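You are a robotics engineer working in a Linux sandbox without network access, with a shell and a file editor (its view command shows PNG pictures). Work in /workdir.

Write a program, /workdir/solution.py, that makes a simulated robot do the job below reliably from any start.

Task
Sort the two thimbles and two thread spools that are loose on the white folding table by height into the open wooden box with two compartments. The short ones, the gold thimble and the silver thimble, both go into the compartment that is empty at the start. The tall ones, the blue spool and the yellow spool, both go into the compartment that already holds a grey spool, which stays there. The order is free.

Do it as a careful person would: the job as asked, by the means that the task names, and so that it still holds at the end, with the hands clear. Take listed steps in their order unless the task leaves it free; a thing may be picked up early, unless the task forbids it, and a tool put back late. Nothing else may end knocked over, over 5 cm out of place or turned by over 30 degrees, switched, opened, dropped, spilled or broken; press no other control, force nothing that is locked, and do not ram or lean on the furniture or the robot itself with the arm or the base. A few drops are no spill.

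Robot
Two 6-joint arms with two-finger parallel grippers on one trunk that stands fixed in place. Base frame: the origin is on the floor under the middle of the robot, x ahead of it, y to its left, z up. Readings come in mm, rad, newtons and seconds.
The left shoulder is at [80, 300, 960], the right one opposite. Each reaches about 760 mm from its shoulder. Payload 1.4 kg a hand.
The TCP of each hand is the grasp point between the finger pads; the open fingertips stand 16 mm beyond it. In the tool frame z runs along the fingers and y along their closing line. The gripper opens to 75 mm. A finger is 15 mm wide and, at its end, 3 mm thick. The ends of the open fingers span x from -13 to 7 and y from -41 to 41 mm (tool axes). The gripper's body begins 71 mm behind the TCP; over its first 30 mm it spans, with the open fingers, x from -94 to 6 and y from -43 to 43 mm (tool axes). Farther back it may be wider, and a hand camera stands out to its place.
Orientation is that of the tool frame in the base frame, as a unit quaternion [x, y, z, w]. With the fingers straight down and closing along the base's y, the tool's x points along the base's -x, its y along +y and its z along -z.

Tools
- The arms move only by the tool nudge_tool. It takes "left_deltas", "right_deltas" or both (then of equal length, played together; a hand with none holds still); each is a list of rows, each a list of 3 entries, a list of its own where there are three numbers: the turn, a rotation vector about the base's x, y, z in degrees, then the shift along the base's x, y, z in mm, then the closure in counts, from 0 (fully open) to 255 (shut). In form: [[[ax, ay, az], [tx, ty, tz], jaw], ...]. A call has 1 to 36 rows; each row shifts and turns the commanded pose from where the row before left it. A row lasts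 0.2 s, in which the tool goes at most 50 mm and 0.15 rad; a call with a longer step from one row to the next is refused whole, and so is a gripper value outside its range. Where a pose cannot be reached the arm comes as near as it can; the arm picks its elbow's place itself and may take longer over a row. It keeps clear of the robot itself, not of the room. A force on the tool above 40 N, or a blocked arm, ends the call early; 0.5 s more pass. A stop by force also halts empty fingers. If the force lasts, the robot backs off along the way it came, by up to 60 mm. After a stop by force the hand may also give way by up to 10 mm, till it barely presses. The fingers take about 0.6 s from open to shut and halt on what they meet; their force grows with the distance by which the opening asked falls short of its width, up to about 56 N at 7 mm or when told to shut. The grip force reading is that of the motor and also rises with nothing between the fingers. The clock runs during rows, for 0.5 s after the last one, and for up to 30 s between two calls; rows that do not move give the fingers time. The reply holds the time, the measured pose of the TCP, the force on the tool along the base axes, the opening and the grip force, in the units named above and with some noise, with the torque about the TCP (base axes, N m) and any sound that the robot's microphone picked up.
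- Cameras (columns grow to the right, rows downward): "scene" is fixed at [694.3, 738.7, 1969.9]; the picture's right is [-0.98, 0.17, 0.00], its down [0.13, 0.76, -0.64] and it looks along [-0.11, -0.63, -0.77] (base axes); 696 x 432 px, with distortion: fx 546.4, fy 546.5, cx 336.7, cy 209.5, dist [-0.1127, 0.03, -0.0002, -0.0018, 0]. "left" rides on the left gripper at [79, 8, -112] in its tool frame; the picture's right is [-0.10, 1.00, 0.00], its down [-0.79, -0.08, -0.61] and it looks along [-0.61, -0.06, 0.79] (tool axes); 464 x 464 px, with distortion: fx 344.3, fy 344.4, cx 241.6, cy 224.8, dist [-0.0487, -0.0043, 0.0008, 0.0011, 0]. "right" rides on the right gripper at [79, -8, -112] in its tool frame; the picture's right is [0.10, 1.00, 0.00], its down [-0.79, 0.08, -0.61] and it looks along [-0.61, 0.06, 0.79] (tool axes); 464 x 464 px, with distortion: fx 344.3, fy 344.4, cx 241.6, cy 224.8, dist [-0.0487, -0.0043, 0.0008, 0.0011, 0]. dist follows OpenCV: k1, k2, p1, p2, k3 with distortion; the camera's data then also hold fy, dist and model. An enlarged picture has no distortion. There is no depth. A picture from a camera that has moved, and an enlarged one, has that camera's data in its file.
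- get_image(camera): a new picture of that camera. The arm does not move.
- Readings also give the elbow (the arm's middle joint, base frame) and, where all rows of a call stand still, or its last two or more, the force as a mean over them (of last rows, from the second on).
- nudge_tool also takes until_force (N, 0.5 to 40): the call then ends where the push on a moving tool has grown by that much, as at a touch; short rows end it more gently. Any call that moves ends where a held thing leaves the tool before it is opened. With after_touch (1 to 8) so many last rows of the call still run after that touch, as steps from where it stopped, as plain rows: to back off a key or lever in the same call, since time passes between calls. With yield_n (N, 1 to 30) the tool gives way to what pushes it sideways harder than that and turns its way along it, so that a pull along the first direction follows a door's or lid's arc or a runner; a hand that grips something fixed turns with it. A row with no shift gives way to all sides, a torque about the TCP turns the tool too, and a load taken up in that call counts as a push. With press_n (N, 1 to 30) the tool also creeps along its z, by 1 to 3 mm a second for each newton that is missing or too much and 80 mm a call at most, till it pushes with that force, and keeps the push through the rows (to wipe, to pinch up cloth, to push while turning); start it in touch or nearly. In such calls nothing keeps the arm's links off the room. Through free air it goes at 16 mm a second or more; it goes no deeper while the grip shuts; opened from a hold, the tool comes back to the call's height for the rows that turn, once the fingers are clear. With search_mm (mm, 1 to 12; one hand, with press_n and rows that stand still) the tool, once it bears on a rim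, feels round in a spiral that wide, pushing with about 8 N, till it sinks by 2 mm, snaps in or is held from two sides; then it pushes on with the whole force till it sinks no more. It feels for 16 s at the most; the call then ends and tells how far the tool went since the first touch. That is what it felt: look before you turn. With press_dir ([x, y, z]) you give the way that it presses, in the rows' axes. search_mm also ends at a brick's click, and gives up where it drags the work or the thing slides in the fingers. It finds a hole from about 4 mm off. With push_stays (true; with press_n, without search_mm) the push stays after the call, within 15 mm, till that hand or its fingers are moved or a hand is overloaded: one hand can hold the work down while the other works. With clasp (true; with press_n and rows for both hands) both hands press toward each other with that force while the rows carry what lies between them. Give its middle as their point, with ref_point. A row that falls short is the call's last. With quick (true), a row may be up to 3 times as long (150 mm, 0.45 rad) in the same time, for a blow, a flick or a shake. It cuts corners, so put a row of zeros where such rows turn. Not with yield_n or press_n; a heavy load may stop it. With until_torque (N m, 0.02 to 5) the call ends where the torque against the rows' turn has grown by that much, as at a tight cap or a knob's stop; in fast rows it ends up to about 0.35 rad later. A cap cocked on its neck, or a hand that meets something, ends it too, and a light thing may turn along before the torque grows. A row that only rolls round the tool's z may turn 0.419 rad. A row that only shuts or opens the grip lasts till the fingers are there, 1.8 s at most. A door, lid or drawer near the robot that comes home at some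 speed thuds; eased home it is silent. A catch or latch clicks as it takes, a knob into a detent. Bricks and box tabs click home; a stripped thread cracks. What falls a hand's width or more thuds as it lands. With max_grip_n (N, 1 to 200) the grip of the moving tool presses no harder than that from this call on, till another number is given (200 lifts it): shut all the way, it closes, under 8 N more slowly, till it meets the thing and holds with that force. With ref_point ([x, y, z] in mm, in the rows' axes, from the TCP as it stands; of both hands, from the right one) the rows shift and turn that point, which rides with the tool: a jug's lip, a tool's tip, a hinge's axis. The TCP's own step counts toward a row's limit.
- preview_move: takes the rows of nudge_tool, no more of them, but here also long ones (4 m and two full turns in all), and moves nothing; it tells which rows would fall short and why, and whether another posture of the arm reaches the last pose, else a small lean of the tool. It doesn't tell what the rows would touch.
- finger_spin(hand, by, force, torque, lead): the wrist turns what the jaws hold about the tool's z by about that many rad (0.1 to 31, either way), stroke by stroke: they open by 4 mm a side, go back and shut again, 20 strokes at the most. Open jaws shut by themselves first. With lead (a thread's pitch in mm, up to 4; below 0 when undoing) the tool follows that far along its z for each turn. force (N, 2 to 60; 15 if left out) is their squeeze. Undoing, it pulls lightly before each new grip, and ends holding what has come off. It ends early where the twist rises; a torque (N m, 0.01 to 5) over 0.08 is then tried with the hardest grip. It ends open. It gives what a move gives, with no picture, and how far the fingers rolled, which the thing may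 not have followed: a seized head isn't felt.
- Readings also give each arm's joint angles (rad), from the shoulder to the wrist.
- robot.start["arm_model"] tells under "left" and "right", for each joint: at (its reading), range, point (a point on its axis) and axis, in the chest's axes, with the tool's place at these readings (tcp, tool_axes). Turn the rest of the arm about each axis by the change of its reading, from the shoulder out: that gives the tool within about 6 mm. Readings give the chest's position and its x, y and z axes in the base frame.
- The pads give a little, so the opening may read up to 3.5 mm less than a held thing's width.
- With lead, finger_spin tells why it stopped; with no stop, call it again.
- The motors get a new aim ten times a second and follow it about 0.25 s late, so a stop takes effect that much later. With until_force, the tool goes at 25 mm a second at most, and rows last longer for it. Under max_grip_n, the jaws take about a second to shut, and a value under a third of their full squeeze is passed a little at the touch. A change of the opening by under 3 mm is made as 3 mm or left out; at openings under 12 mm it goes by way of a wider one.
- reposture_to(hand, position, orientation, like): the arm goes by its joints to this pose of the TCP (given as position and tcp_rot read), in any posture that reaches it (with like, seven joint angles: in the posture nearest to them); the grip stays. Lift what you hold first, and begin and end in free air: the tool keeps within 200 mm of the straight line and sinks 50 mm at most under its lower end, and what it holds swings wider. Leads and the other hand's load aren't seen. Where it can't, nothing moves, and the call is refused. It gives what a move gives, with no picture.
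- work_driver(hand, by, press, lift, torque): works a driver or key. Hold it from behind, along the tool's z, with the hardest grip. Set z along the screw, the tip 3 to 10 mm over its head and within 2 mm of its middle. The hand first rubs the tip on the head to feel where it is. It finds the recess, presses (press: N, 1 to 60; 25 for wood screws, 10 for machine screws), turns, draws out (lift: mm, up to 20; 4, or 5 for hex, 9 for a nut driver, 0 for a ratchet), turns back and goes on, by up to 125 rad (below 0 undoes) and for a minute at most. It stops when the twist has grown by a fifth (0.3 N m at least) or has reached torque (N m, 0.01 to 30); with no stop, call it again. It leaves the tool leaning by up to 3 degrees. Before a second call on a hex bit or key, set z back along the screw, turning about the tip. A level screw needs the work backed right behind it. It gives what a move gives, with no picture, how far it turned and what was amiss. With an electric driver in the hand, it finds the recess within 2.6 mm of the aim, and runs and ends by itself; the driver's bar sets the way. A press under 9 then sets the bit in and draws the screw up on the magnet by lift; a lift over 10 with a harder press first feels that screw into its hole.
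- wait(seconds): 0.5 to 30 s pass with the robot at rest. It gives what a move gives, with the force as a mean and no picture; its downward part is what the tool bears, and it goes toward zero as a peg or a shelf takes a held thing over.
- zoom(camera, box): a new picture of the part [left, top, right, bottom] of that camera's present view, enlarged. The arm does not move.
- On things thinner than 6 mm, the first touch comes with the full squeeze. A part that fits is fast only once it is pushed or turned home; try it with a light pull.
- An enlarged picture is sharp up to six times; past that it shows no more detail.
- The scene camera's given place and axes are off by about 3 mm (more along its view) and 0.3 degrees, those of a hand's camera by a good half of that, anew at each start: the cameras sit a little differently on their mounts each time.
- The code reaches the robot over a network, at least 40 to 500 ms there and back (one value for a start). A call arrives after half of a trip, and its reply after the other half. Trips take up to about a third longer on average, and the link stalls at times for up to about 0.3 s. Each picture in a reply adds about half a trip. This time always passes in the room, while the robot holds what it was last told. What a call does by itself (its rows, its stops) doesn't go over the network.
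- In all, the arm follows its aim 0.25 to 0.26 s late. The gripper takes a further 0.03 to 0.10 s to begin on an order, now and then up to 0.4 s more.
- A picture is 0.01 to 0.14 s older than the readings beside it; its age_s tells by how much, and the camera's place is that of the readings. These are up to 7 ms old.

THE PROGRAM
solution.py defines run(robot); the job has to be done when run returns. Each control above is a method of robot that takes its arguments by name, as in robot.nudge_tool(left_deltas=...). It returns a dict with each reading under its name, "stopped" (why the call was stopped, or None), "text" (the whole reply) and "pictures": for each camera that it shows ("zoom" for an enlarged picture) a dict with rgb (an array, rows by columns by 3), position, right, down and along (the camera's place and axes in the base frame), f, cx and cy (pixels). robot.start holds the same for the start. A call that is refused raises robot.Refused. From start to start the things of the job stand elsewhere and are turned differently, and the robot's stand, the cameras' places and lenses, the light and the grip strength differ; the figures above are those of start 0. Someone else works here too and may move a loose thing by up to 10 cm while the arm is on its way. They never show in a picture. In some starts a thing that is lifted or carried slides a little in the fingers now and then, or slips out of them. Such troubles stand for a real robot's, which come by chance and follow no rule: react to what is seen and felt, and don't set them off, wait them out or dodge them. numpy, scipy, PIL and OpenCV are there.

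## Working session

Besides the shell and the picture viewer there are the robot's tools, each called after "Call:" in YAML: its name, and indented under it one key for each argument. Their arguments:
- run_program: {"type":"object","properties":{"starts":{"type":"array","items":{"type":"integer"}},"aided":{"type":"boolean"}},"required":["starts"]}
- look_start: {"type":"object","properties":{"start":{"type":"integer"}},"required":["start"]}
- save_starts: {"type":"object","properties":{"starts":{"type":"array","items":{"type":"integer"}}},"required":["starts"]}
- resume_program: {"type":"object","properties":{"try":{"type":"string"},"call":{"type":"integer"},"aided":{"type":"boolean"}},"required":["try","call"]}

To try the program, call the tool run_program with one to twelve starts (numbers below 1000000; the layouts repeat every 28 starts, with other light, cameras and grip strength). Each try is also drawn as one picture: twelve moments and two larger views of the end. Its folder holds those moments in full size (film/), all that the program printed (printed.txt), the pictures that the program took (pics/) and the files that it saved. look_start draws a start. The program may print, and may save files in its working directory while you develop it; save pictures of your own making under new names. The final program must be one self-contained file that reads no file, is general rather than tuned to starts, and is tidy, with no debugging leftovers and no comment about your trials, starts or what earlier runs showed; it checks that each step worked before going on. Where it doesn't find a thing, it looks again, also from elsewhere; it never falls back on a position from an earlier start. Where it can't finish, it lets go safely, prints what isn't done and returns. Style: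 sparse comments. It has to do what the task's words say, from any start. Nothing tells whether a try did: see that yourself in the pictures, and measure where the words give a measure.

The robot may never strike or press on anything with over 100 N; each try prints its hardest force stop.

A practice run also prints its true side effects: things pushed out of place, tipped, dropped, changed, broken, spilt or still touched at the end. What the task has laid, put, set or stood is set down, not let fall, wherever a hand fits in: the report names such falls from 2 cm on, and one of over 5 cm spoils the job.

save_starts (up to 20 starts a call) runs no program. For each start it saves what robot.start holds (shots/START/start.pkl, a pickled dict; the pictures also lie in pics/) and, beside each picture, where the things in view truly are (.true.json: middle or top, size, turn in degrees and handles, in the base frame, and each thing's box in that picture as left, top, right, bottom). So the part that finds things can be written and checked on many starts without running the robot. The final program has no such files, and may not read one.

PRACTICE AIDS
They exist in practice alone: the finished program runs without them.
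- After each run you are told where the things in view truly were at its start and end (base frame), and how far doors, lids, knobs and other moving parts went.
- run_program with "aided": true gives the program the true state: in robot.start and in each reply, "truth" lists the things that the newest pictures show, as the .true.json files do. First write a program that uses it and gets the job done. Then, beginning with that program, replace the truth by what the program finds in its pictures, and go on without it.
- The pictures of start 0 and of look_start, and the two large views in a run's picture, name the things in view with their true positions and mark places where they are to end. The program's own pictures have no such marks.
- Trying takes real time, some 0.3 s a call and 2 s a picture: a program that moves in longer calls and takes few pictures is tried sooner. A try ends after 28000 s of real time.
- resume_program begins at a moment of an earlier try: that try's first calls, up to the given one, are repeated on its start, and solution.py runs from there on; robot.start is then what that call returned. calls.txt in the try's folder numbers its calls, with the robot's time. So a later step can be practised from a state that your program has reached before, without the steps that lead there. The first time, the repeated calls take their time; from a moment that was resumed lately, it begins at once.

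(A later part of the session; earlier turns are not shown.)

Call:
run_program:
  starts: [1008,1038,1068,1097,1126,1155,1184,1213,1242,1271,1300,1330]

```text
start 1008: the program ran to its end; ended at 359 s after 163 calls; force stops 0; side effects: none; picture: runs/023_start1008/film.png
truly, at the start (base frame, mm): thimble middle [630.0, 128.0, 851.0], turned -110.0 degrees; mending box left half top [750.0, 33.0, 846.0], turned 90.0 degrees; thread spool middle [579.0, -87.0, 862.0], turned -85.0 degrees; mending box right half top [750.0, -95.0, 846.0], turned 90.0 degrees; thimble middle [539.0, 60.0, 851.0], turned -54.0 degrees; thread spool middle [650.0, -243.0, 862.0], turned 23.0 degrees; bandanna middle [685.0, 392.0, 841.0], its own corners [[793.0, 297.0, 841.0], [782.0, 494.0, 841.0], [584.0, 483.0, 841.0], [595.0, 286.0, 841.0]], 100% lying open; pillow slip middle [767.0, -420.0, 841.0], its own corners [[951.0, -559.0, 841.0], [953.0, -296.0, 841.0], [591.0, -287.0, 841.0], [588.0, -550.0, 843.0]], 100% lying open; folding table clothespin drawer middle [735.0, 450.0, 734.0], slid to 0.0 (shut 0.0, open 320.0); washcloth middle [686.0, 632.0, 843.0], its own corners [[797.0, 518.0, 843.0], [802.0, 736.0, 843.0], [583.0, 742.0, 843.0], [577.0, 524.0, 844.0]], 100% lying open; folding table odd sock drawer middle [735.0, -550.0, 734.0], slid to 0.0 (shut 0.0, open 320.0); mending box middle [750.0, -31.0, 882.0], turned -90.0 degrees; folding table mending drawer middle [735.0, -50.0, 734.0], slid to 0.0 (shut 0.0, open 320.0)
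truly, at the end (base frame, mm): thimble middle [755.0, 55.0, 857.0], turned -102.0 degrees; mending box left half top [742.0, 43.0, 846.0], turned 93.0 degrees; thread spool middle [751.0, -98.0, 868.0], turned -153.0 degrees; thimble middle [758.0, 20.0, 857.0], turned -69.0 degrees; thread spool middle [720.0, -66.0, 868.0], turned 35.0 degrees
truly, parts that move: folding table clothespin drawer slides from 0 (shut) to 320 (open) mm: 0 at the start, 0 to 0 on the way, 0 at the end; folding table odd sock drawer slides from 0 (shut) to 320 (open) mm: 0 at the start, 0 to 0 on the way, 0 at the end; folding table mending drawer slides from 0 (shut) to 320 (open) mm: 0 at the start, 0 to 0 on the way, 0 at the end; mending box left lid turns from 0 (shut) to 94 (open) degrees: 94 at the start, 94 to 94 on the way, 94 at the end; mending box right lid turns from 0 (shut) to 94 (open) degrees: 94 at the start, 94 to 94 on the way, 94 at the end; spray bottle trigger turns from 0 (shut) to 20 (open) degrees: -0 at the start, -0 to -0 on the way, -0 at the end
Trouble: the gold thimble is not where it was

start 1038: the program ran to its end; ended at 357 s after 160 calls; force stops 0; side effects: none; picture: runs/023_start1038/film.png
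truly, at the start (base frame, mm): thimble middle [593.0, 146.0, 851.0], turned -144.0 degrees; thread spool middle [554.0, -54.0, 862.0], turned -63.0 degrees; mending box right half top [700.0, -61.0, 846.0], turned 90.0 degrees; thimble middle [519.0, 73.0, 851.0], turned -13.0 degrees; thread spool middle [593.0, -186.0, 862.0], turned -46.0 degrees; bandanna middle [635.0, 442.0, 841.0], its own corners [[743.0, 347.0, 841.0], [732.0, 544.0, 841.0], [534.0, 533.0, 841.0], [545.0, 336.0, 841.0]], 100% lying open; pillow slip middle [717.0, -370.0, 841.0], its own corners [[901.0, -509.0, 841.0], [903.0, -246.0, 841.0], [541.0, -237.0, 841.0], [538.0, -500.0, 843.0]], 100% lying open; folding table clothespin drawer middle [685.0, 500.0, 734.0], slid to 0.0 (shut 0.0, open 320.0); folding table odd sock drawer middle [685.0, -500.0, 734.0], slid to 0.0 (shut 0.0, open 320.0); mending box middle [700.0, 3.0, 882.0], turned -90.0 degrees; thread spool middle [733.0, -38.0, 868.0], turned -93.0 degrees; folding table mending drawer middle [685.0, 0.0, 734.0], slid to 0.0 (shut 0.0, open 320.0)
truly, at the end (base frame, mm): thimble middle [688.0, 61.0, 857.0], turned -147.0 degrees; thread spool middle [678.0, -51.0, 868.0], turned -77.0 degrees; mending box right half top [693.0, -66.0, 846.0], turned 88.0 degrees; thimble middle [716.0, 45.0, 857.0], turned 0.0 degrees; thread spool middle [712.0, -81.0, 868.0], turned -69.0 degrees; bandanna middle [635.0, 442.0, 841.0], its own corners [[743.0, 347.0, 841.0], [732.0, 544.0, 841.0], [534.0, 533.0, 841.0], [545.0, 336.0, 841.0]], 100% lying open
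truly, parts that move: folding table clothespin drawer slides from 0 (shut) to 320 (open) mm: 0 at the start, 0 to 0 on the way, 0 at the end; folding table odd sock drawer slides from 0 (shut) to 320 (open) mm: 0 at the start, 0 to 0 on the way, 0 at the end; folding table mending drawer slides from 0 (shut) to 320 (open) mm: 0 at the start, 0 to 0 on the way, 0 at the end; mending box left lid turns from 0 (shut) to 94 (open) degrees: 94 at the start, 92.4 to 94 on the way, 92.4 at the end; mending box right lid turns from 0 (shut) to 94 (open) degrees: 94 at the start, 92.8 to 94 on the way, 92.8 at the end

start 1068: the program ran to its end; ended at 422 s after 196 calls; force stops 0; side effects: none; picture: runs/023_start1068/film.png
truly, at the start (base frame, mm): thimble middle [687.0, 237.0, 851.0], turned -15.0 degrees; mending box left half top [744.0, 114.0, 846.0], turned 90.0 degrees; thread spool middle [606.0, 7.0, 862.0], turned 148.0 degrees; thimble middle [636.0, 105.0, 851.0], turned -98.0 degrees; thread spool middle [727.0, -208.0, 862.0], turned 7.0 degrees; bandanna middle [635.0, 442.0, 841.0], its own corners [[743.0, 347.0, 841.0], [732.0, 544.0, 841.0], [534.0, 533.0, 841.0], [545.0, 336.0, 841.0]], 100% lying open; pillow slip middle [717.0, -370.0, 841.0], its own corners [[901.0, -509.0, 841.0], [903.0, -246.0, 841.0], [541.0, -237.0, 841.0], [538.0, -500.0, 843.0]], 100% lying open; folding table odd sock drawer middle [685.0, -500.0, 734.0], slid to 0.0 (shut 0.0, open 320.0); folding table clothespin drawer middle [685.0, 500.0, 734.0], slid to 0.0 (shut 0.0, open 320.0); mending box middle [744.0, 50.0, 882.0], turned -90.0 degrees; folding table mending drawer middle [685.0, 0.0, 734.0], slid to 0.0 (shut 0.0, open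 320.0)
truly, at the end (base frame, mm): thimble middle [746.0, 89.0, 857.0], turned -11.0 degrees; mending box left half top [753.0, 96.0, 846.0], turned 88.0 degrees; thread spool middle [789.0, -75.0, 868.0], turned 151.0 degrees; thimble middle [792.0, 61.0, 854.0], turned -89.0 degrees; thread spool middle [744.0, -42.0, 868.0], turned -1.0 degrees; bandanna middle [635.0, 442.0, 841.0], its own corners [[743.0, 347.0, 841.0], [732.0, 544.0, 841.0], [534.0, 533.0, 841.0], [545.0, 336.0, 841.0]], 100% lying open
truly, parts that move: folding table odd sock drawer slides from 0 (shut) to 320 (open) mm: 0 at the start, 0 to 0 on the way, 0 at the end; folding table clothespin drawer slides from 0 (shut) to 320 (open) mm: 0 at the start, 0 to 0 on the way, 0 at the end; folding table mending drawer slides from 0 (shut) to 320 (open) mm: 0 at the start, 0 to 0 on the way, 0 at the end; mending box left lid turns from 0 (shut) to 94 (open) degrees: 94 at the start, 93.7 to 94 on the way, 93.8 at the end; mending box right lid turns from 0 (shut) to 94 (open) degrees: 94 at the start, 93.7 to 94 on the way, 93.8 at the end; spray bottle trigger turns from 0 (shut) to 20 (open) degrees: -0 at the start, -0 to -0 on the way, -0 at the end

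start 1097: the program ran to its end; ended at 399 s after 162 calls; force stops 0; side effects: none; picture: runs/023_start1097/film.png
truly, at the start (base frame, mm): thimble middle [630.0, 304.0, 851.0], turned 137.0 degrees; thread spool middle [508.0, -63.0, 862.0], turned 8.0 degrees; thimble middle [507.0, 213.0, 851.0], turned 88.0 degrees; thread spool middle [668.0, -105.0, 862.0], turned -55.0 degrees; bandanna middle [635.0, 442.0, 841.0], its own corners [[743.0, 347.0, 841.0], [732.0, 544.0, 841.0], [534.0, 533.0, 841.0], [545.0, 336.0, 841.0]], 100% lying open; pillow slip middle [717.0, -370.0, 841.0], its own corners [[901.0, -509.0, 841.0], [903.0, -246.0, 841.0], [541.0, -237.0, 841.0], [538.0, -500.0, 843.0]], 100% lying open; mending box middle [700.0, 91.0, 882.0], turned -90.0 degrees; folding table odd sock drawer middle [685.0, -500.0, 734.0], slid to 0.0 (shut 0.0, open 320.0); folding table clothespin drawer middle [685.0, 500.0, 734.0], slid to 0.0 (shut 0.0, open 320.0); thread spool middle [733.0, 50.0, 868.0], turned -93.0 degrees; mending box left lid middle [785.0, 157.0, 1002.0], turned to 94.0 degrees (shut 0.0, open 94.0); folding table mending drawer middle [685.0, 0.0, 734.0], slid to 0.0 (shut 0.0, open 320.0)
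truly, at the end (base frame, mm): mending box left half top [700.0, 148.0, 846.0], turned 89.0 degrees; thread spool middle [713.0, -4.0, 868.0], turned 6.0 degrees; thimble middle [722.0, 168.0, 857.0], turned 100.0 degrees; thread spool middle [702.0, 41.0, 868.0], turned -34.0 degrees; bandanna middle [635.0, 442.0, 841.0], its own corners [[743.0, 347.0, 841.0], [732.0, 544.0, 841.0], [534.0, 533.0, 841.0], [545.0, 336.0, 841.0]], 100% lying open
truly, parts that move: folding table odd sock drawer slides from 0 (shut) to 320 (open) mm: 0 at the start, 0 to 0 on the way, 0 at the end; folding table clothespin drawer slides from 0 (shut) to 320 (open) mm: 0 at the start, 0 to 0 on the way, 0 at the end; mending box left lid turns from 0 (shut) to 94 (open) degrees: 94 at the start, 92.2 to 94 on the way, 92.4 at the end; folding table mending drawer slides from 0 (shut) to 320 (open) mm: 0 at the start, 0 to 0 on the way, 0 at the end; mending box right lid turns from 0 (shut) to 94 (open) degrees: 94 at the start, 92.2 to 94 on the way, 92.4 at the end; spray bottle trigger turns from 0 (shut) to 20 (open) degrees: -0 at the start, -0 to -0 on the way, -0 at the end

start 1126: the program ran to its end; ended at 401 s after 162 calls; force stops 0; side effects: none; picture: runs/023_start1126/film.png
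truly, at the start (base frame, mm): thimble middle [606.0, 312.0, 851.0], turned -43.0 degrees; thread spool middle [554.0, 32.0, 862.0], turned -112.0 degrees; thimble middle [567.0, 158.0, 851.0], turned -18.0 degrees; thread spool middle [691.0, -182.0, 862.0], turned 125.0 degrees; bandanna middle [685.0, 442.0, 841.0], its own corners [[793.0, 347.0, 841.0], [782.0, 544.0, 841.0], [584.0, 533.0, 841.0], [595.0, 336.0, 841.0]], 100% lying open; pillow slip middle [767.0, -370.0, 841.0], its own corners [[951.0, -509.0, 841.0], [953.0, -246.0, 841.0], [591.0, -237.0, 841.0], [588.0, -500.0, 843.0]], 100% lying open; mending box middle [707.0, 50.0, 882.0], turned -90.0 degrees; folding table odd sock drawer middle [735.0, -500.0, 734.0], slid to 0.0 (shut 0.0, open 320.0); folding table clothespin drawer middle [735.0, 500.0, 734.0], slid to 0.0 (shut 0.0, open 320.0)
truly, at the end (base frame, mm): thread spool middle [709.0, -39.0, 868.0], turned -149.0 degrees; thread spool middle [697.0, 0.0, 868.0], turned 128.0 degrees
truly, parts that move: folding table odd sock drawer slides from 0 (shut) to 320 (open) mm: 0 at the start, 0 to 0 on the way, 0 at the end; folding table clothespin drawer slides from 0 (shut) to 320 (open) mm: 0 at the start, 0 to 0 on the way, 0 at the end; mending box left lid turns from 0 (shut) to 94 (open) degrees: 94 at the start, 94 to 94 on the way, 94 at the end; mending box right lid turns from 0 (shut) to 94 (open) degrees: 94 at the start, 94 to 94 on the way, 94 at the end; folding table mending drawer slides from 0 (shut) to 320 (open) mm: 0 at the start, 0 to 0 on the way, 0 at the end

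start 1155: the program ran to its end; ended at 264 s after 130 calls; force stops 0; side effects: none; picture: runs/023_start1155/film.png
truly, at the start (base frame, mm): thimble middle [592.0, 258.0, 851.0], turned -44.0 degrees; thread spool middle [547.0, -13.0, 862.0], turned 27.0 degrees; mending box right half top [668.0, 36.0, 846.0], turned 90.0 degrees; thimble middle [491.0, 220.0, 851.0], turned 47.0 degrees; thread spool middle [573.0, -116.0, 862.0], turned 119.0 degrees; bandanna middle [635.0, 492.0, 841.0], its own corners [[743.0, 397.0, 841.0], [732.0, 594.0, 841.0], [534.0, 583.0, 841.0], [545.0, 386.0, 841.0]], 100% lying open; pillow slip middle [717.0, -320.0, 841.0], its own corners [[901.0, -459.0, 841.0], [903.0, -196.0, 841.0], [541.0, -187.0, 841.0], [538.0, -450.0, 843.0]], 100% lying open; mending box middle [668.0, 100.0, 882.0], turned -90.0 degrees; folding table odd sock drawer middle [685.0, -450.0, 734.0], slid to 0.0 (shut 0.0, open 320.0); thread spool middle [701.0, 59.0, 868.0], turned -93.0 degrees; mending box left lid middle [753.0, 166.0, 1002.0], turned to 94.0 degrees (shut 0.0, open 94.0); folding table mending drawer middle [685.0, 50.0, 734.0], slid to 0.0 (shut 0.0, open 320.0); folding table clothespin drawer middle [685.0, 550.0, 734.0], slid to 0.0 (shut 0.0, open 320.0)
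truly, at the end (base frame, mm): thimble middle [677.0, 173.0, 857.0], turned 13.0 degrees; thread spool middle [705.0, 12.0, 868.0], turned 25.0 degrees; mending box right half top [670.0, 42.0, 846.0], turned 91.0 degrees; thimble middle [696.0, 154.0, 857.0], turned 45.0 degrees; thread spool middle [678.0, 33.0, 868.0], turned 148.0 degrees; bandanna middle [635.0, 492.0, 841.0], its own corners [[743.0, 397.0, 841.0], [732.0, 594.0, 841.0], [534.0, 583.0, 841.0], [545.0, 386.0, 841.0]], 100% lying open
truly, parts that move: folding table odd sock drawer slides from 0 (shut) to 320 (open) mm: 0 at the start, 0 to 0 on the way, 0 at the end; mending box left lid turns from 0 (shut) to 94 (open) degrees: 94 at the start, 94 to 94 on the way, 94 at the end; folding table mending drawer slides from 0 (shut) to 320 (open) mm: 0 at the start, 0 to 0 on the way, 0 at the end; folding table clothespin drawer slides from 0 (shut) to 320 (open) mm: 0 at the start, 0 to 0 on the way, 0 at the end; mending box right lid turns from 0 (shut) to 94 (open) degrees: 94 at the start, 94 to 94 on the way, 94 at the end

start 1184: the program ran to its end; ended at 196 s after 102 calls; force stops 0; side effects: none; picture: runs/023_start1184/film.png
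truly, at the start (base frame, mm): thimble middle [573.0, 266.0, 851.0], turned 173.0 degrees; thread spool middle [539.0, -25.0, 862.0], turned 5.0 degrees; thimble middle [530.0, 123.0, 851.0], turned -38.0 degrees; thread spool middle [568.0, -124.0, 862.0], turned 49.0 degrees; bandanna middle [635.0, 492.0, 841.0], its own corners [[743.0, 397.0, 841.0], [732.0, 594.0, 841.0], [534.0, 583.0, 841.0], [545.0, 386.0, 841.0]], 100% lying open; mending box middle [648.0, 100.0, 882.0], turned -90.0 degrees; pillow slip middle [717.0, -320.0, 841.0], its own corners [[901.0, -459.0, 841.0], [903.0, -196.0, 841.0], [541.0, -187.0, 841.0], [538.0, -450.0, 843.0]], 100% lying open; folding table odd sock drawer middle [685.0, -450.0, 734.0], slid to 0.0 (shut 0.0, open 320.0); thread spool middle [681.0, 59.0, 868.0], turned -93.0 degrees; mending box left lid middle [733.0, 166.0, 1002.0], turned to 94.0 degrees (shut 0.0, open 94.0); folding table mending drawer middle [685.0, 50.0, 734.0], slid to 0.0 (shut 0.0, open 320.0); folding table clothespin drawer middle [685.0, 550.0, 734.0], slid to 0.0 (shut 0.0, open 320.0); mending box right lid middle [733.0, 34.0, 1002.0], turned to 94.0 degrees (shut 0.0, open 94.0)
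truly, at the end (base frame, mm): thread spool middle [682.0, 7.0, 868.0], turned 12.0 degrees; mending box right half top [648.0, 36.0, 846.0], turned 90.0 degrees; thread spool middle [647.0, 39.0, 868.0], turned 88.0 degrees; bandanna middle [635.0, 492.0, 841.0], its own corners [[743.0, 397.0, 841.0], [732.0, 594.0, 841.0], [534.0, 583.0, 841.0], [545.0, 386.0, 841.0]], 100% lying open
truly, parts that move: folding table odd sock drawer slides from 0 (shut) to 320 (open) mm: 0 at the start, 0 to 0 on the way, 0 at the end; mending box left lid turns from 0 (shut) to 94 (open) degrees: 94 at the start, 94 to 94 on the way, 94 at the end; folding table mending drawer slides from 0 (shut) to 320 (open) mm: 0 at the start, 0 to 0 on the way, 0 at the end; folding table clothespin drawer slides from 0 (shut) to 320 (open) mm: 0 at the start, 0 to 0 on the way, 0 at the end; mending box right lid turns from 0 (shut) to 94 (open) degrees: 94 at the start, 94 to 94 on the way, 94 at the end

start 1213: the program ran to its end; ended at 345 s after 148 calls; force stops 0; side effects: none; picture: runs/023_start1213/film.png
truly, at the start (base frame, mm): thimble middle [565.0, 270.0, 851.0], turned -140.0 degrees; thread spool middle [535.0, -109.0, 862.0], turned -122.0 degrees; thimble middle [501.0, 143.0, 851.0], turned 122.0 degrees; thread spool middle [642.0, -136.0, 862.0], turned -96.0 degrees; bandanna middle [635.0, 442.0, 841.0], its own corners [[743.0, 347.0, 841.0], [732.0, 544.0, 841.0], [534.0, 533.0, 841.0], [545.0, 336.0, 841.0]], 100% lying open; pillow slip middle [717.0, -370.0, 841.0], its own corners [[901.0, -509.0, 841.0], [903.0, -246.0, 841.0], [541.0, -237.0, 841.0], [538.0, -500.0, 843.0]], 100% lying open; mending box middle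 [662.0, 50.0, 882.0], turned -90.0 degrees; folding table odd sock drawer middle [685.0, -500.0, 734.0], slid to 0.0 (shut 0.0, open 320.0); folding table clothespin drawer middle [685.0, 500.0, 734.0], slid to 0.0 (shut 0.0, open 320.0); mending box left lid middle [747.0, 116.0, 1002.0], turned to 94.0 degrees (shut 0.0, open 94.0); thread spool middle [695.0, 9.0, 868.0], turned -93.0 degrees; folding table mending drawer middle [685.0, 0.0, 734.0], slid to 0.0 (shut 0.0, open 320.0)
truly, at the end (base frame, mm): thread spool middle [649.0, -9.0, 868.0], turned -148.0 degrees; thread spool middle [614.0, -29.0, 868.0], turned -105.0 degrees; bandanna middle [635.0, 442.0, 841.0], its own corners [[743.0, 347.0, 841.0], [732.0, 544.0, 841.0], [534.0, 533.0, 841.0], [545.0, 336.0, 841.0]], 100% lying open
truly, parts that move: folding table odd sock drawer slides from 0 (shut) to 320 (open) mm: 0 at the start, 0 to 0 on the way, 0 at the end; folding table clothespin drawer slides from 0 (shut) to 320 (open) mm: 0 at the start, 0 to 0 on the way, 0 at the end; mending box left lid turns from 0 (shut) to 94 (open) degrees: 94 at the start, 92.9 to 94 on the way, 93.1 at the end; folding table mending drawer slides from 0 (shut) to 320 (open) mm: 0 at the start, 0 to 0 on the way, 0 at the end; mending box right lid turns from 0 (shut) to 94 (open) degrees: 94 at the start, 92.9 to 94 on the way, 93.1 at the end
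Trouble: the gold thimble is not where it was

start 1242: the program ran to its end; ended at 320 s after 164 calls; force stops 0; side effects: none; picture: runs/023_start1242/film.png
truly, at the start (base frame, mm): thimble middle [676.0, 245.0, 851.0], turned -152.0 degrees; thread spool middle [573.0, -63.0, 862.0], turned -48.0 degrees; mending box right half top [700.0, -56.0, 846.0], turned 90.0 degrees; thimble middle [507.0, 156.0, 851.0], turned -146.0 degrees; thread spool middle [597.0, -166.0, 862.0], turned -68.0 degrees; bandanna middle [635.0, 442.0, 841.0], its own corners [[743.0, 347.0, 841.0], [732.0, 544.0, 841.0], [534.0, 533.0, 841.0], [545.0, 336.0, 841.0]], 100% lying open; pillow slip middle [717.0, -370.0, 841.0], its own corners [[901.0, -509.0, 841.0], [903.0, -246.0, 841.0], [541.0, -237.0, 841.0], [538.0, -500.0, 843.0]], 100% lying open; folding table clothespin drawer middle [685.0, 500.0, 734.0], slid to 0.0 (shut 0.0, open 320.0); folding table odd sock drawer middle [685.0, -500.0, 734.0], slid to 0.0 (shut 0.0, open 320.0); mending box middle [700.0, 8.0, 882.0], turned -90.0 degrees; thread spool middle [733.0, -33.0, 868.0], turned -93.0 degrees; folding table mending drawer middle [685.0, 0.0, 734.0], slid to 0.0 (shut 0.0, open 320.0)
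truly, at the end (base frame, mm): thimble middle [703.0, 69.0, 857.0], turned -148.0 degrees; thread spool middle [694.0, -48.0, 868.0], turned -4.0 degrees; mending box right half top [701.0, -56.0, 846.0], turned 90.0 degrees; thimble middle [726.0, 68.0, 857.0], turned -144.0 degrees; thread spool middle [722.0, -80.0, 868.0], turned -56.0 degrees; bandanna middle [635.0, 442.0, 841.0], its own corners [[743.0, 347.0, 841.0], [732.0, 544.0, 841.0], [534.0, 533.0, 841.0], [545.0, 336.0, 841.0]], 100% lying open
truly, parts that move: folding table clothespin drawer slides from 0 (shut) to 320 (open) mm: 0 at the start, 0 to 0 on the way, 0 at the end; folding table odd sock drawer slides from 0 (shut) to 320 (open) mm: 0 at the start, 0 to 0 on the way, 0 at the end; folding table mending drawer slides from 0 (shut) to 320 (open) mm: 0 at the start, 0 to 0 on the way, 0 at the end; mending box left lid turns from 0 (shut) to 94 (open) degrees: 94 at the start, 94 to 94 on the way, 94 at the end; mending box right lid turns from 0 (shut) to 94 (open) degrees: 94 at the start, 94 to 94 on the way, 94 at the end
Trouble: the silver thimble is not where it was

start 1271: the program ran to its end; ended at 216 s after 110 calls; force stops 0; side effects: none; picture: runs/023_start1271/film.png
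truly, at the start (base frame, mm): thimble middle [612.0, 328.0, 851.0], turned -104.0 degrees; thread spool middle [500.0, 55.0, 862.0], turned -179.0 degrees; mending box right half top [653.0, 36.0, 846.0], turned 90.0 degrees; thimble middle [495.0, 261.0, 851.0], turned 100.0 degrees; thread spool middle [527.0, -137.0, 862.0], turned -42.0 degrees; bandanna middle [635.0, 492.0, 841.0], its own corners [[743.0, 397.0, 841.0], [732.0, 594.0, 841.0], [534.0, 583.0, 841.0], [545.0, 386.0, 841.0]], 100% lying open; mending box middle [653.0, 100.0, 882.0], turned -90.0 degrees; pillow slip middle [717.0, -320.0, 841.0], its own corners [[901.0, -459.0, 841.0], [903.0, -196.0, 841.0], [541.0, -187.0, 841.0], [538.0, -450.0, 843.0]], 100% lying open; folding table odd sock drawer middle [685.0, -450.0, 734.0], slid to 0.0 (shut 0.0, open 320.0); thread spool middle [686.0, 59.0, 868.0], turned -93.0 degrees; mending box left lid middle [738.0, 166.0, 1002.0], turned to 94.0 degrees (shut 0.0, open 94.0); folding table mending drawer middle [685.0, 50.0, 734.0], slid to 0.0 (shut 0.0, open 320.0); folding table clothespin drawer middle [685.0, 550.0, 734.0], slid to 0.0 (shut 0.0, open 320.0); mending box right lid middle [738.0, 34.0, 1002.0], turned to 94.0 degrees (shut 0.0, open 94.0)
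truly, at the end (base frame, mm): thimble middle [657.0, 174.0, 857.0], turned -104.0 degrees; thread spool middle [682.0, 9.0, 868.0], turned 168.0 degrees; mending box right half top [653.0, 36.0, 846.0], turned 90.0 degrees; thread spool middle [657.0, 33.0, 868.0], turned -57.0 degrees; bandanna middle [635.0, 492.0, 841.0], its own corners [[743.0, 397.0, 841.0], [732.0, 594.0, 841.0], [534.0, 583.0, 841.0], [545.0, 386.0, 841.0]], 100% lying open
truly, parts that move: folding table odd sock drawer slides from 0 (shut) to 320 (open) mm: 0 at the start, 0 to 0 on the way, 0 at the end; mending box left lid turns from 0 (shut) to 94 (open) degrees: 94 at the start, 94 to 94 on the way, 94 at the end; folding table mending drawer slides from 0 (shut) to 320 (open) mm: 0 at the start, 0 to 0 on the way, 0 at the end; folding table clothespin drawer slides from 0 (shut) to 320 (open) mm: 0 at the start, 0 to 0 on the way, 0 at the end; mending box right lid turns from 0 (shut) to 94 (open) degrees: 94 at the start, 94 to 94 on the way, 94 at the end
Trouble: the blue spool is not where it was

start 1300: the program ran to its end; ended at 414 s after 171 calls; force stops 0; side effects: none; picture: runs/023_start1300/film.png
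truly, at the start (base frame, mm): thimble middle [605.0, 248.0, 851.0], turned 72.0 degrees; thread spool middle [534.0, -63.0, 862.0], turned 50.0 degrees; thimble middle [534.0, 151.0, 851.0], turned -3.0 degrees; thread spool middle [630.0, -153.0, 862.0], turned 96.0 degrees; bandanna middle [635.0, 442.0, 841.0], its own corners [[743.0, 347.0, 841.0], [732.0, 544.0, 841.0], [534.0, 533.0, 841.0], [545.0, 336.0, 841.0]], 100% lying open; pillow slip middle [717.0, -370.0, 841.0], its own corners [[901.0, -509.0, 841.0], [903.0, -246.0, 841.0], [541.0, -237.0, 841.0], [538.0, -500.0, 843.0]], 100% lying open; folding table clothespin drawer middle [685.0, 500.0, 734.0], slid to 0.0 (shut 0.0, open 320.0); folding table odd sock drawer middle [685.0, -500.0, 734.0], slid to 0.0 (shut 0.0, open 320.0); mending box middle [700.0, 13.0, 882.0], turned -90.0 degrees; thread spool middle [733.0, -28.0, 868.0], turned -93.0 degrees; folding table mending drawer middle [685.0, 0.0, 734.0], slid to 0.0 (shut 0.0, open 320.0); washcloth middle [636.0, 682.0, 843.0], its own corners [[747.0, 568.0, 843.0], [752.0, 786.0, 843.0], [533.0, 792.0, 843.0], [527.0, 574.0, 844.0]], 100% lying open
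truly, at the end (base frame, mm): thread spool middle [677.0, -62.0, 868.0], turned 34.0 degrees; thread spool middle [713.0, -75.0, 868.0], turned 47.0 degrees; bandanna middle [635.0, 442.0, 841.0], its own corners [[743.0, 347.0, 841.0], [732.0, 544.0, 841.0], [534.0, 533.0, 841.0], [545.0, 336.0, 841.0]], 100% lying open
truly, parts that move: folding table clothespin drawer slides from 0 (shut) to 320 (open) mm: 0 at the start, 0 to 0 on the way, 0 at the end; folding table odd sock drawer slides from 0 (shut) to 320 (open) mm: 0 at the start, 0 to 0 on the way, 0 at the end; folding table mending drawer slides from 0 (shut) to 320 (open) mm: 0 at the start, 0 to 0 on the way, 0 at the end; mending box left lid turns from 0 (shut) to 94 (open) degrees: 94 at the start, 94 to 94 on the way, 94 at the end; mending box right lid turns from 0 (shut) to 94 (open) degrees: 94 at the start, 94 to 94 on the way, 94 at the end

start 1330: the program ran to its end; ended at 325 s after 143 calls; force stops 0; side effects: none; picture: runs/023_start1330/film.png
truly, at the start (base frame, mm): thimble middle [680.0, 207.0, 851.0], turned 144.0 degrees; mending box left half top [700.0, 32.0, 846.0], turned 90.0 degrees; thread spool middle [566.0, -51.0, 862.0], turned -24.0 degrees; mending box right half top [700.0, -96.0, 846.0], turned 90.0 degrees; thimble middle [491.0, 140.0, 851.0], turned 149.0 degrees; thread spool middle [659.0, -217.0, 862.0], turned 158.0 degrees; bandanna middle [635.0, 392.0, 841.0], its own corners [[743.0, 297.0, 841.0], [732.0, 494.0, 841.0], [534.0, 483.0, 841.0], [545.0, 286.0, 841.0]], 100% lying open; pillow slip middle [717.0, -420.0, 841.0], its own corners [[901.0, -559.0, 841.0], [903.0, -296.0, 841.0], [541.0, -287.0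, 841.0], [538.0, -550.0, 843.0]], 100% lying open; folding table clothespin drawer middle [685.0, 450.0, 734.0], slid to 0.0 (shut 0.0, open 320.0); mending box middle [700.0, -32.0, 882.0], turned -90.0 degrees; folding table odd sock drawer middle [685.0, -550.0, 734.0], slid to 0.0 (shut 0.0, open 320.0); thread spool middle [733.0, -73.0, 868.0], turned -93.0 degrees; washcloth middle [636.0, 632.0, 843.0], its own corners [[747.0, 518.0, 843.0], [752.0, 736.0, 843.0], [533.0, 742.0, 843.0], [527.0, 524.0, 844.0]], 100% lying open; folding table mending drawer middle [685.0, -50.0, 734.0], slid to 0.0 (shut 0.0, open 320.0)
truly, at the end (base frame, mm): thimble middle [680.0, 41.0, 857.0], turned 155.0 degrees; mending box left half top [697.0, 37.0, 846.0], turned 91.0 degrees; thread spool middle [668.0, -95.0, 868.0], turned -36.0 degrees; mending box right half top [699.0, -91.0, 846.0], turned 91.0 degrees; thimble middle [716.0, 33.0, 857.0], turned 164.0 degrees; thread spool middle [705.0, -106.0, 868.0], turned 145.0 degrees; bandanna middle [635.0, 392.0, 841.0], its own corners [[743.0, 297.0, 841.0], [732.0, 494.0, 841.0], [534.0, 483.0, 841.0], [545.0, 286.0, 841.0]], 100% lying open
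truly, parts that move: folding table clothespin drawer slides from 0 (shut) to 320 (open) mm: 0 at the start, 0 to 0 on the way, 0 at the end; folding table odd sock drawer slides from 0 (shut) to 320 (open) mm: 0 at the start, 0 to 0 on the way, 0 at the end; folding table mending drawer slides from 0 (shut) to 320 (open) mm: 0 at the start, 0 to 0 on the way, 0 at the end; mending box left lid turns from 0 (shut) to 94 (open) degrees: 94 at the start, 93.9 to 94 on the way, 93.9 at the end; mending box right lid turns from 0 (shut) to 94 (open) degrees: 94 at the start, 93.9 to 94 on the way, 93.9 at the end; spray bottle trigger turns from 0 (shut) to 20 (open) degrees: -0 at the start, -0 to -0 on the way, -0 at the end
```

```bash
cd /workdir/dev; cat mont.py; for s in 1097 1126 1184 1213 1271 1300 1068; do echo $s; ls ../runs/023_start$s/pics/*.png | xargs -n1 basename | tr '\n' ' '; echo; done; ls ../runs/023_start1126 ../runs/023_start1126/film
```

```text
import sys
from PIL import Image, ImageDraw
out=sys.argv[1]; nc=int(sys.argv[2]); fs=sys.argv[3:]
ims=[Image.open(f).convert('RGB') for f in fs]
w=max(i.width for i in ims);h=max(i.height for i in ims)
W=Image.new('RGB',(w*nc,h*((len(ims)+nc-1)//nc)))
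for k,(i,f) in enumerate(zip(ims,fs)):
    ImageDraw.Draw(i).text((3,3),'/'.join(f.split('/')[-3::2]),fill=(255,0,255)); W.paste(i,(w*(k%nc),h*(k//nc)))
W.save(out)
1097
000_left.png 000_right.png 000_scene.png 004_scene.png 008_left.png 010_left.png 014_right.png 017_right.png 020_zoom.png 021_zoom.png 022_zoom.png 023_scene.png 027_left.png 030_left.png 038_left.png 039_zoom.png 050_left.png 054_left.png 058_left.png 066_left.png 077_left.png 079_left.png 082_left.png 086_left.png 100_scene.png 101_zoom.png 104_left.png 107_left.png 113_left.png 114_zoom.png 123_left.png 127_left.png 141_scene.png 142_zoom.png 145_left.png 156_scene.png 157_zoom.png 160_right.png 162_right.png 169_right.png 179_right.png 184_left.png 197_scene.png 198_zoom.png 
1126
000_left.png 000_right.png 000_scene.png 004_scene.png 008_left.png 010_left.png 014_right.png 017_right.png 020_zoom.png 021_zoom.png 022_zoom.png 023_scene.png 027_left.png 030_left.png 048_right.png 050_right.png 068_left.png 083_scene.png 084_zoom.png 087_left.png 090_left.png 096_left.png 106_left.png 110_left.png 113_left.png 119_left.png 128_left.png 133_right.png 135_right.png 141_right.png 142_zoom.png 151_right.png 155_right.png 157_right.png 166_right.png 175_right.png 177_right.png 182_left.png 195_scene.png 196_zoom.png 
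1184
000_left.png 000_right.png 000_scene.png 003_scene.png 007_left.png 010_left.png 014_right.png 017_right.png 019_zoom.png 020_zoom.png 021_zoom.png 023_scene.png 027_left.png 029_left.png 037_left.png 051_left.png 055_left.png 057_left.png 064_left.png 076_left.png 078_left.png 082_left.png 084_left.png 090_left.png 091_zoom.png 102_left.png 106_left.png 108_left.png 114_left.png 115_zoom.png 126_left.png 
1213
000_left.png 000_right.png 000_scene.png 004_scene.png 008_left.png 010_left.png 014_right.png 017_right.png 020_zoom.png 021_zoom.png 022_zoom.png 023_scene.png 027_left.png 030_left.png 038_left.png 048_left.png 052_left.png 056_left.png 061_left.png 065_left.png 072_left.png 082_left.png 086_left.png 099_scene.png 100_zoom.png 103_right.png 106_right.png 112_right.png 113_zoom.png 122_right.png 127_left.png 139_scene.png 140_zoom.png 143_right.png 145_right.png 151_right.png 160_right.png 163_right.png 167_left.png 181_scene.png 182_zoom.png 
1271
000_left.png 000_right.png 000_scene.png 003_scene.png 007_left.png 010_left.png 014_right.png 017_right.png 020_zoom.png 021_zoom.png 022_zoom.png 023_scene.png 027_left.png 030_left.png 038_left.png 048_left.png 052_left.png 055_left.png 062_left.png 063_zoom.png 076_left.png 080_left.png 083_left.png 088_left.png 092_left.png 100_left.png 101_zoom.png 111_left.png 116_right.png 118_right.png 124_right.png 135_right.png 
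1300
000_left.png 000_right.png 000_scene.png 004_scene.png 008_left.png 010_left.png 014_right.png 017_right.png 020_zoom.png 021_zoom.png 022_zoom.png 023_scene.png 027_left.png 030_left.png 055_right.png 057_right.png 077_left.png 092_scene.png 093_zoom.png 096_left.png 099_left.png 105_left.png 115_left.png 119_left.png 121_left.png 127_left.png 137_left.png 142_right.png 144_right.png 150_right.png 151_zoom.png 166_right.png 169_right.png 172_right.png 178_right.png 179_zoom.png 189_right.png 194_left.png 207_scene.png 208_zoom.png 
1068
000_left.png 000_right.png 000_scene.png 003_scene.png 007_left.png 009_left.png 013_right.png 016_right.png 018_zoom.png 019_zoom.png 021_zoom.png 022_scene.png 026_left.png 029_left.png 047_left.png 049_left.png 069_left.png 089_scene.png 090_zoom.png 093_left.png 097_left.png 104_left.png 115_left.png 117_left.png 119_left.png 123_left.png 125_left.png 134_left.png 135_zoom.png 138_scene.png 151_left.png 155_left.png 165_scene.png 166_zoom.png 169_left.png 171_left.png 177_left.png 178_zoom.png 186_left.png 191_right.png 193_right.png 199_right.png 200_zoom.png 210_right.png 215_left.png 230_scene.png 231_zoom.png 
../runs/023_start1126:
calls.txt
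film
film.png
pics
printed.txt
solution.py

../runs/023_start1126/film:
00_0s.png
01_21s.png
02_39s.png
03_68s.png
04_91s.png
05_124s.png
06_154s.png
07_187s.png
08_223s.png
09_286s.png
10_347s.png
11_401s.png
```

View /workdir/runs/023_start1126/film.png

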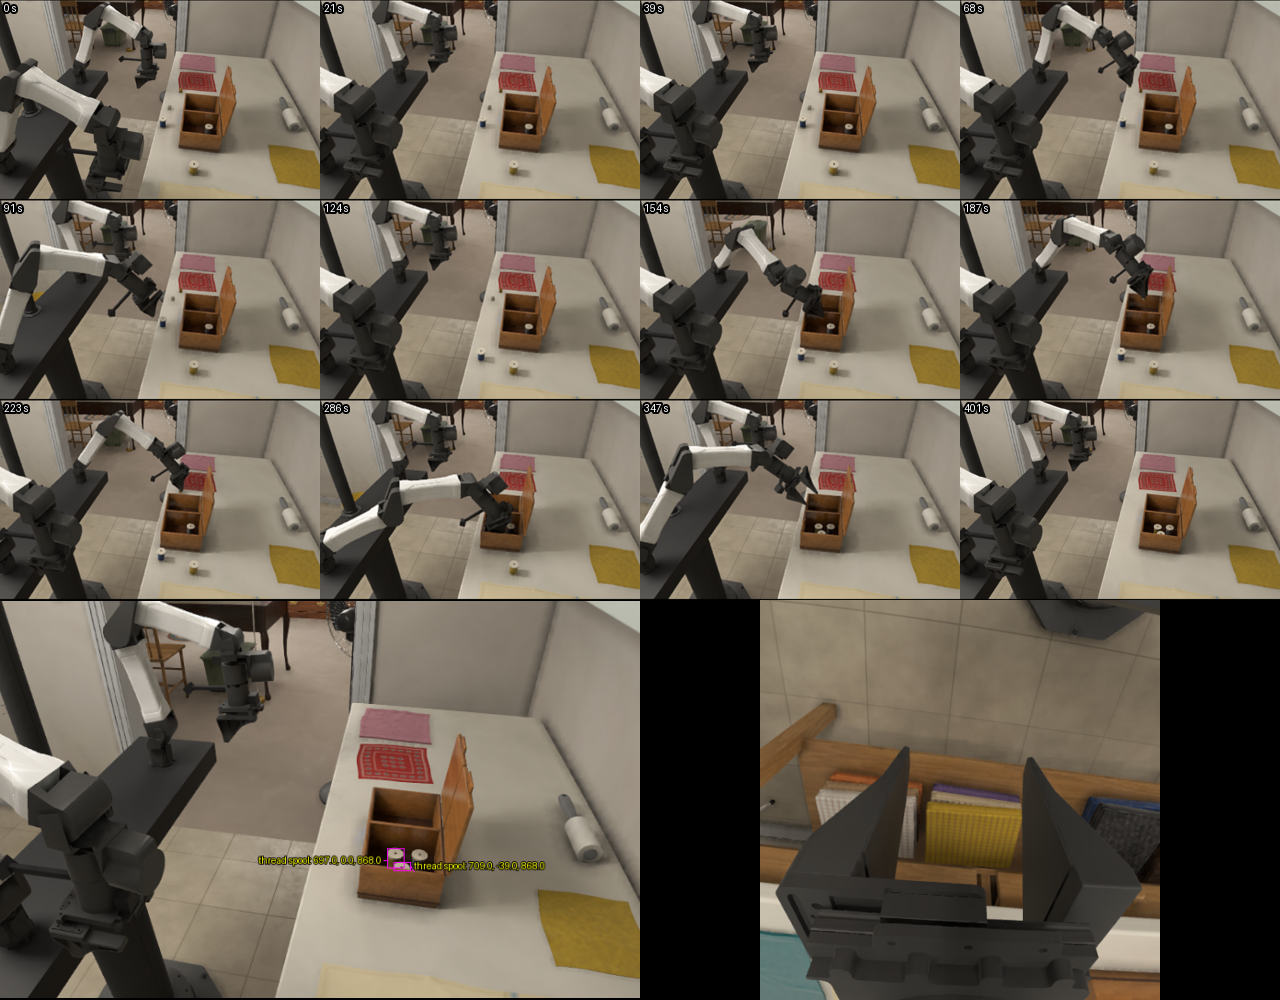

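```bash
cd /workdir/dev; R=../runs/023_start; python mont.py m0.png 4 ${R}1097/pics/123_left.png ${R}1097/pics/077_left.png ${R}1097/pics/079_left.png ${R}1126/pics/128_left.png ${R}1184/pics/076_left.png ${R}1184/pics/078_left.png ${R}1213/pics/082_left.png ${R}1271/pics/076_left.png ${R}1271/pics/111_left.png ${R}1300/pics/137_left.png ${R}1068/pics/186_left.png ${R}1068/pics/151_left.png
```

```text
(no output)
```

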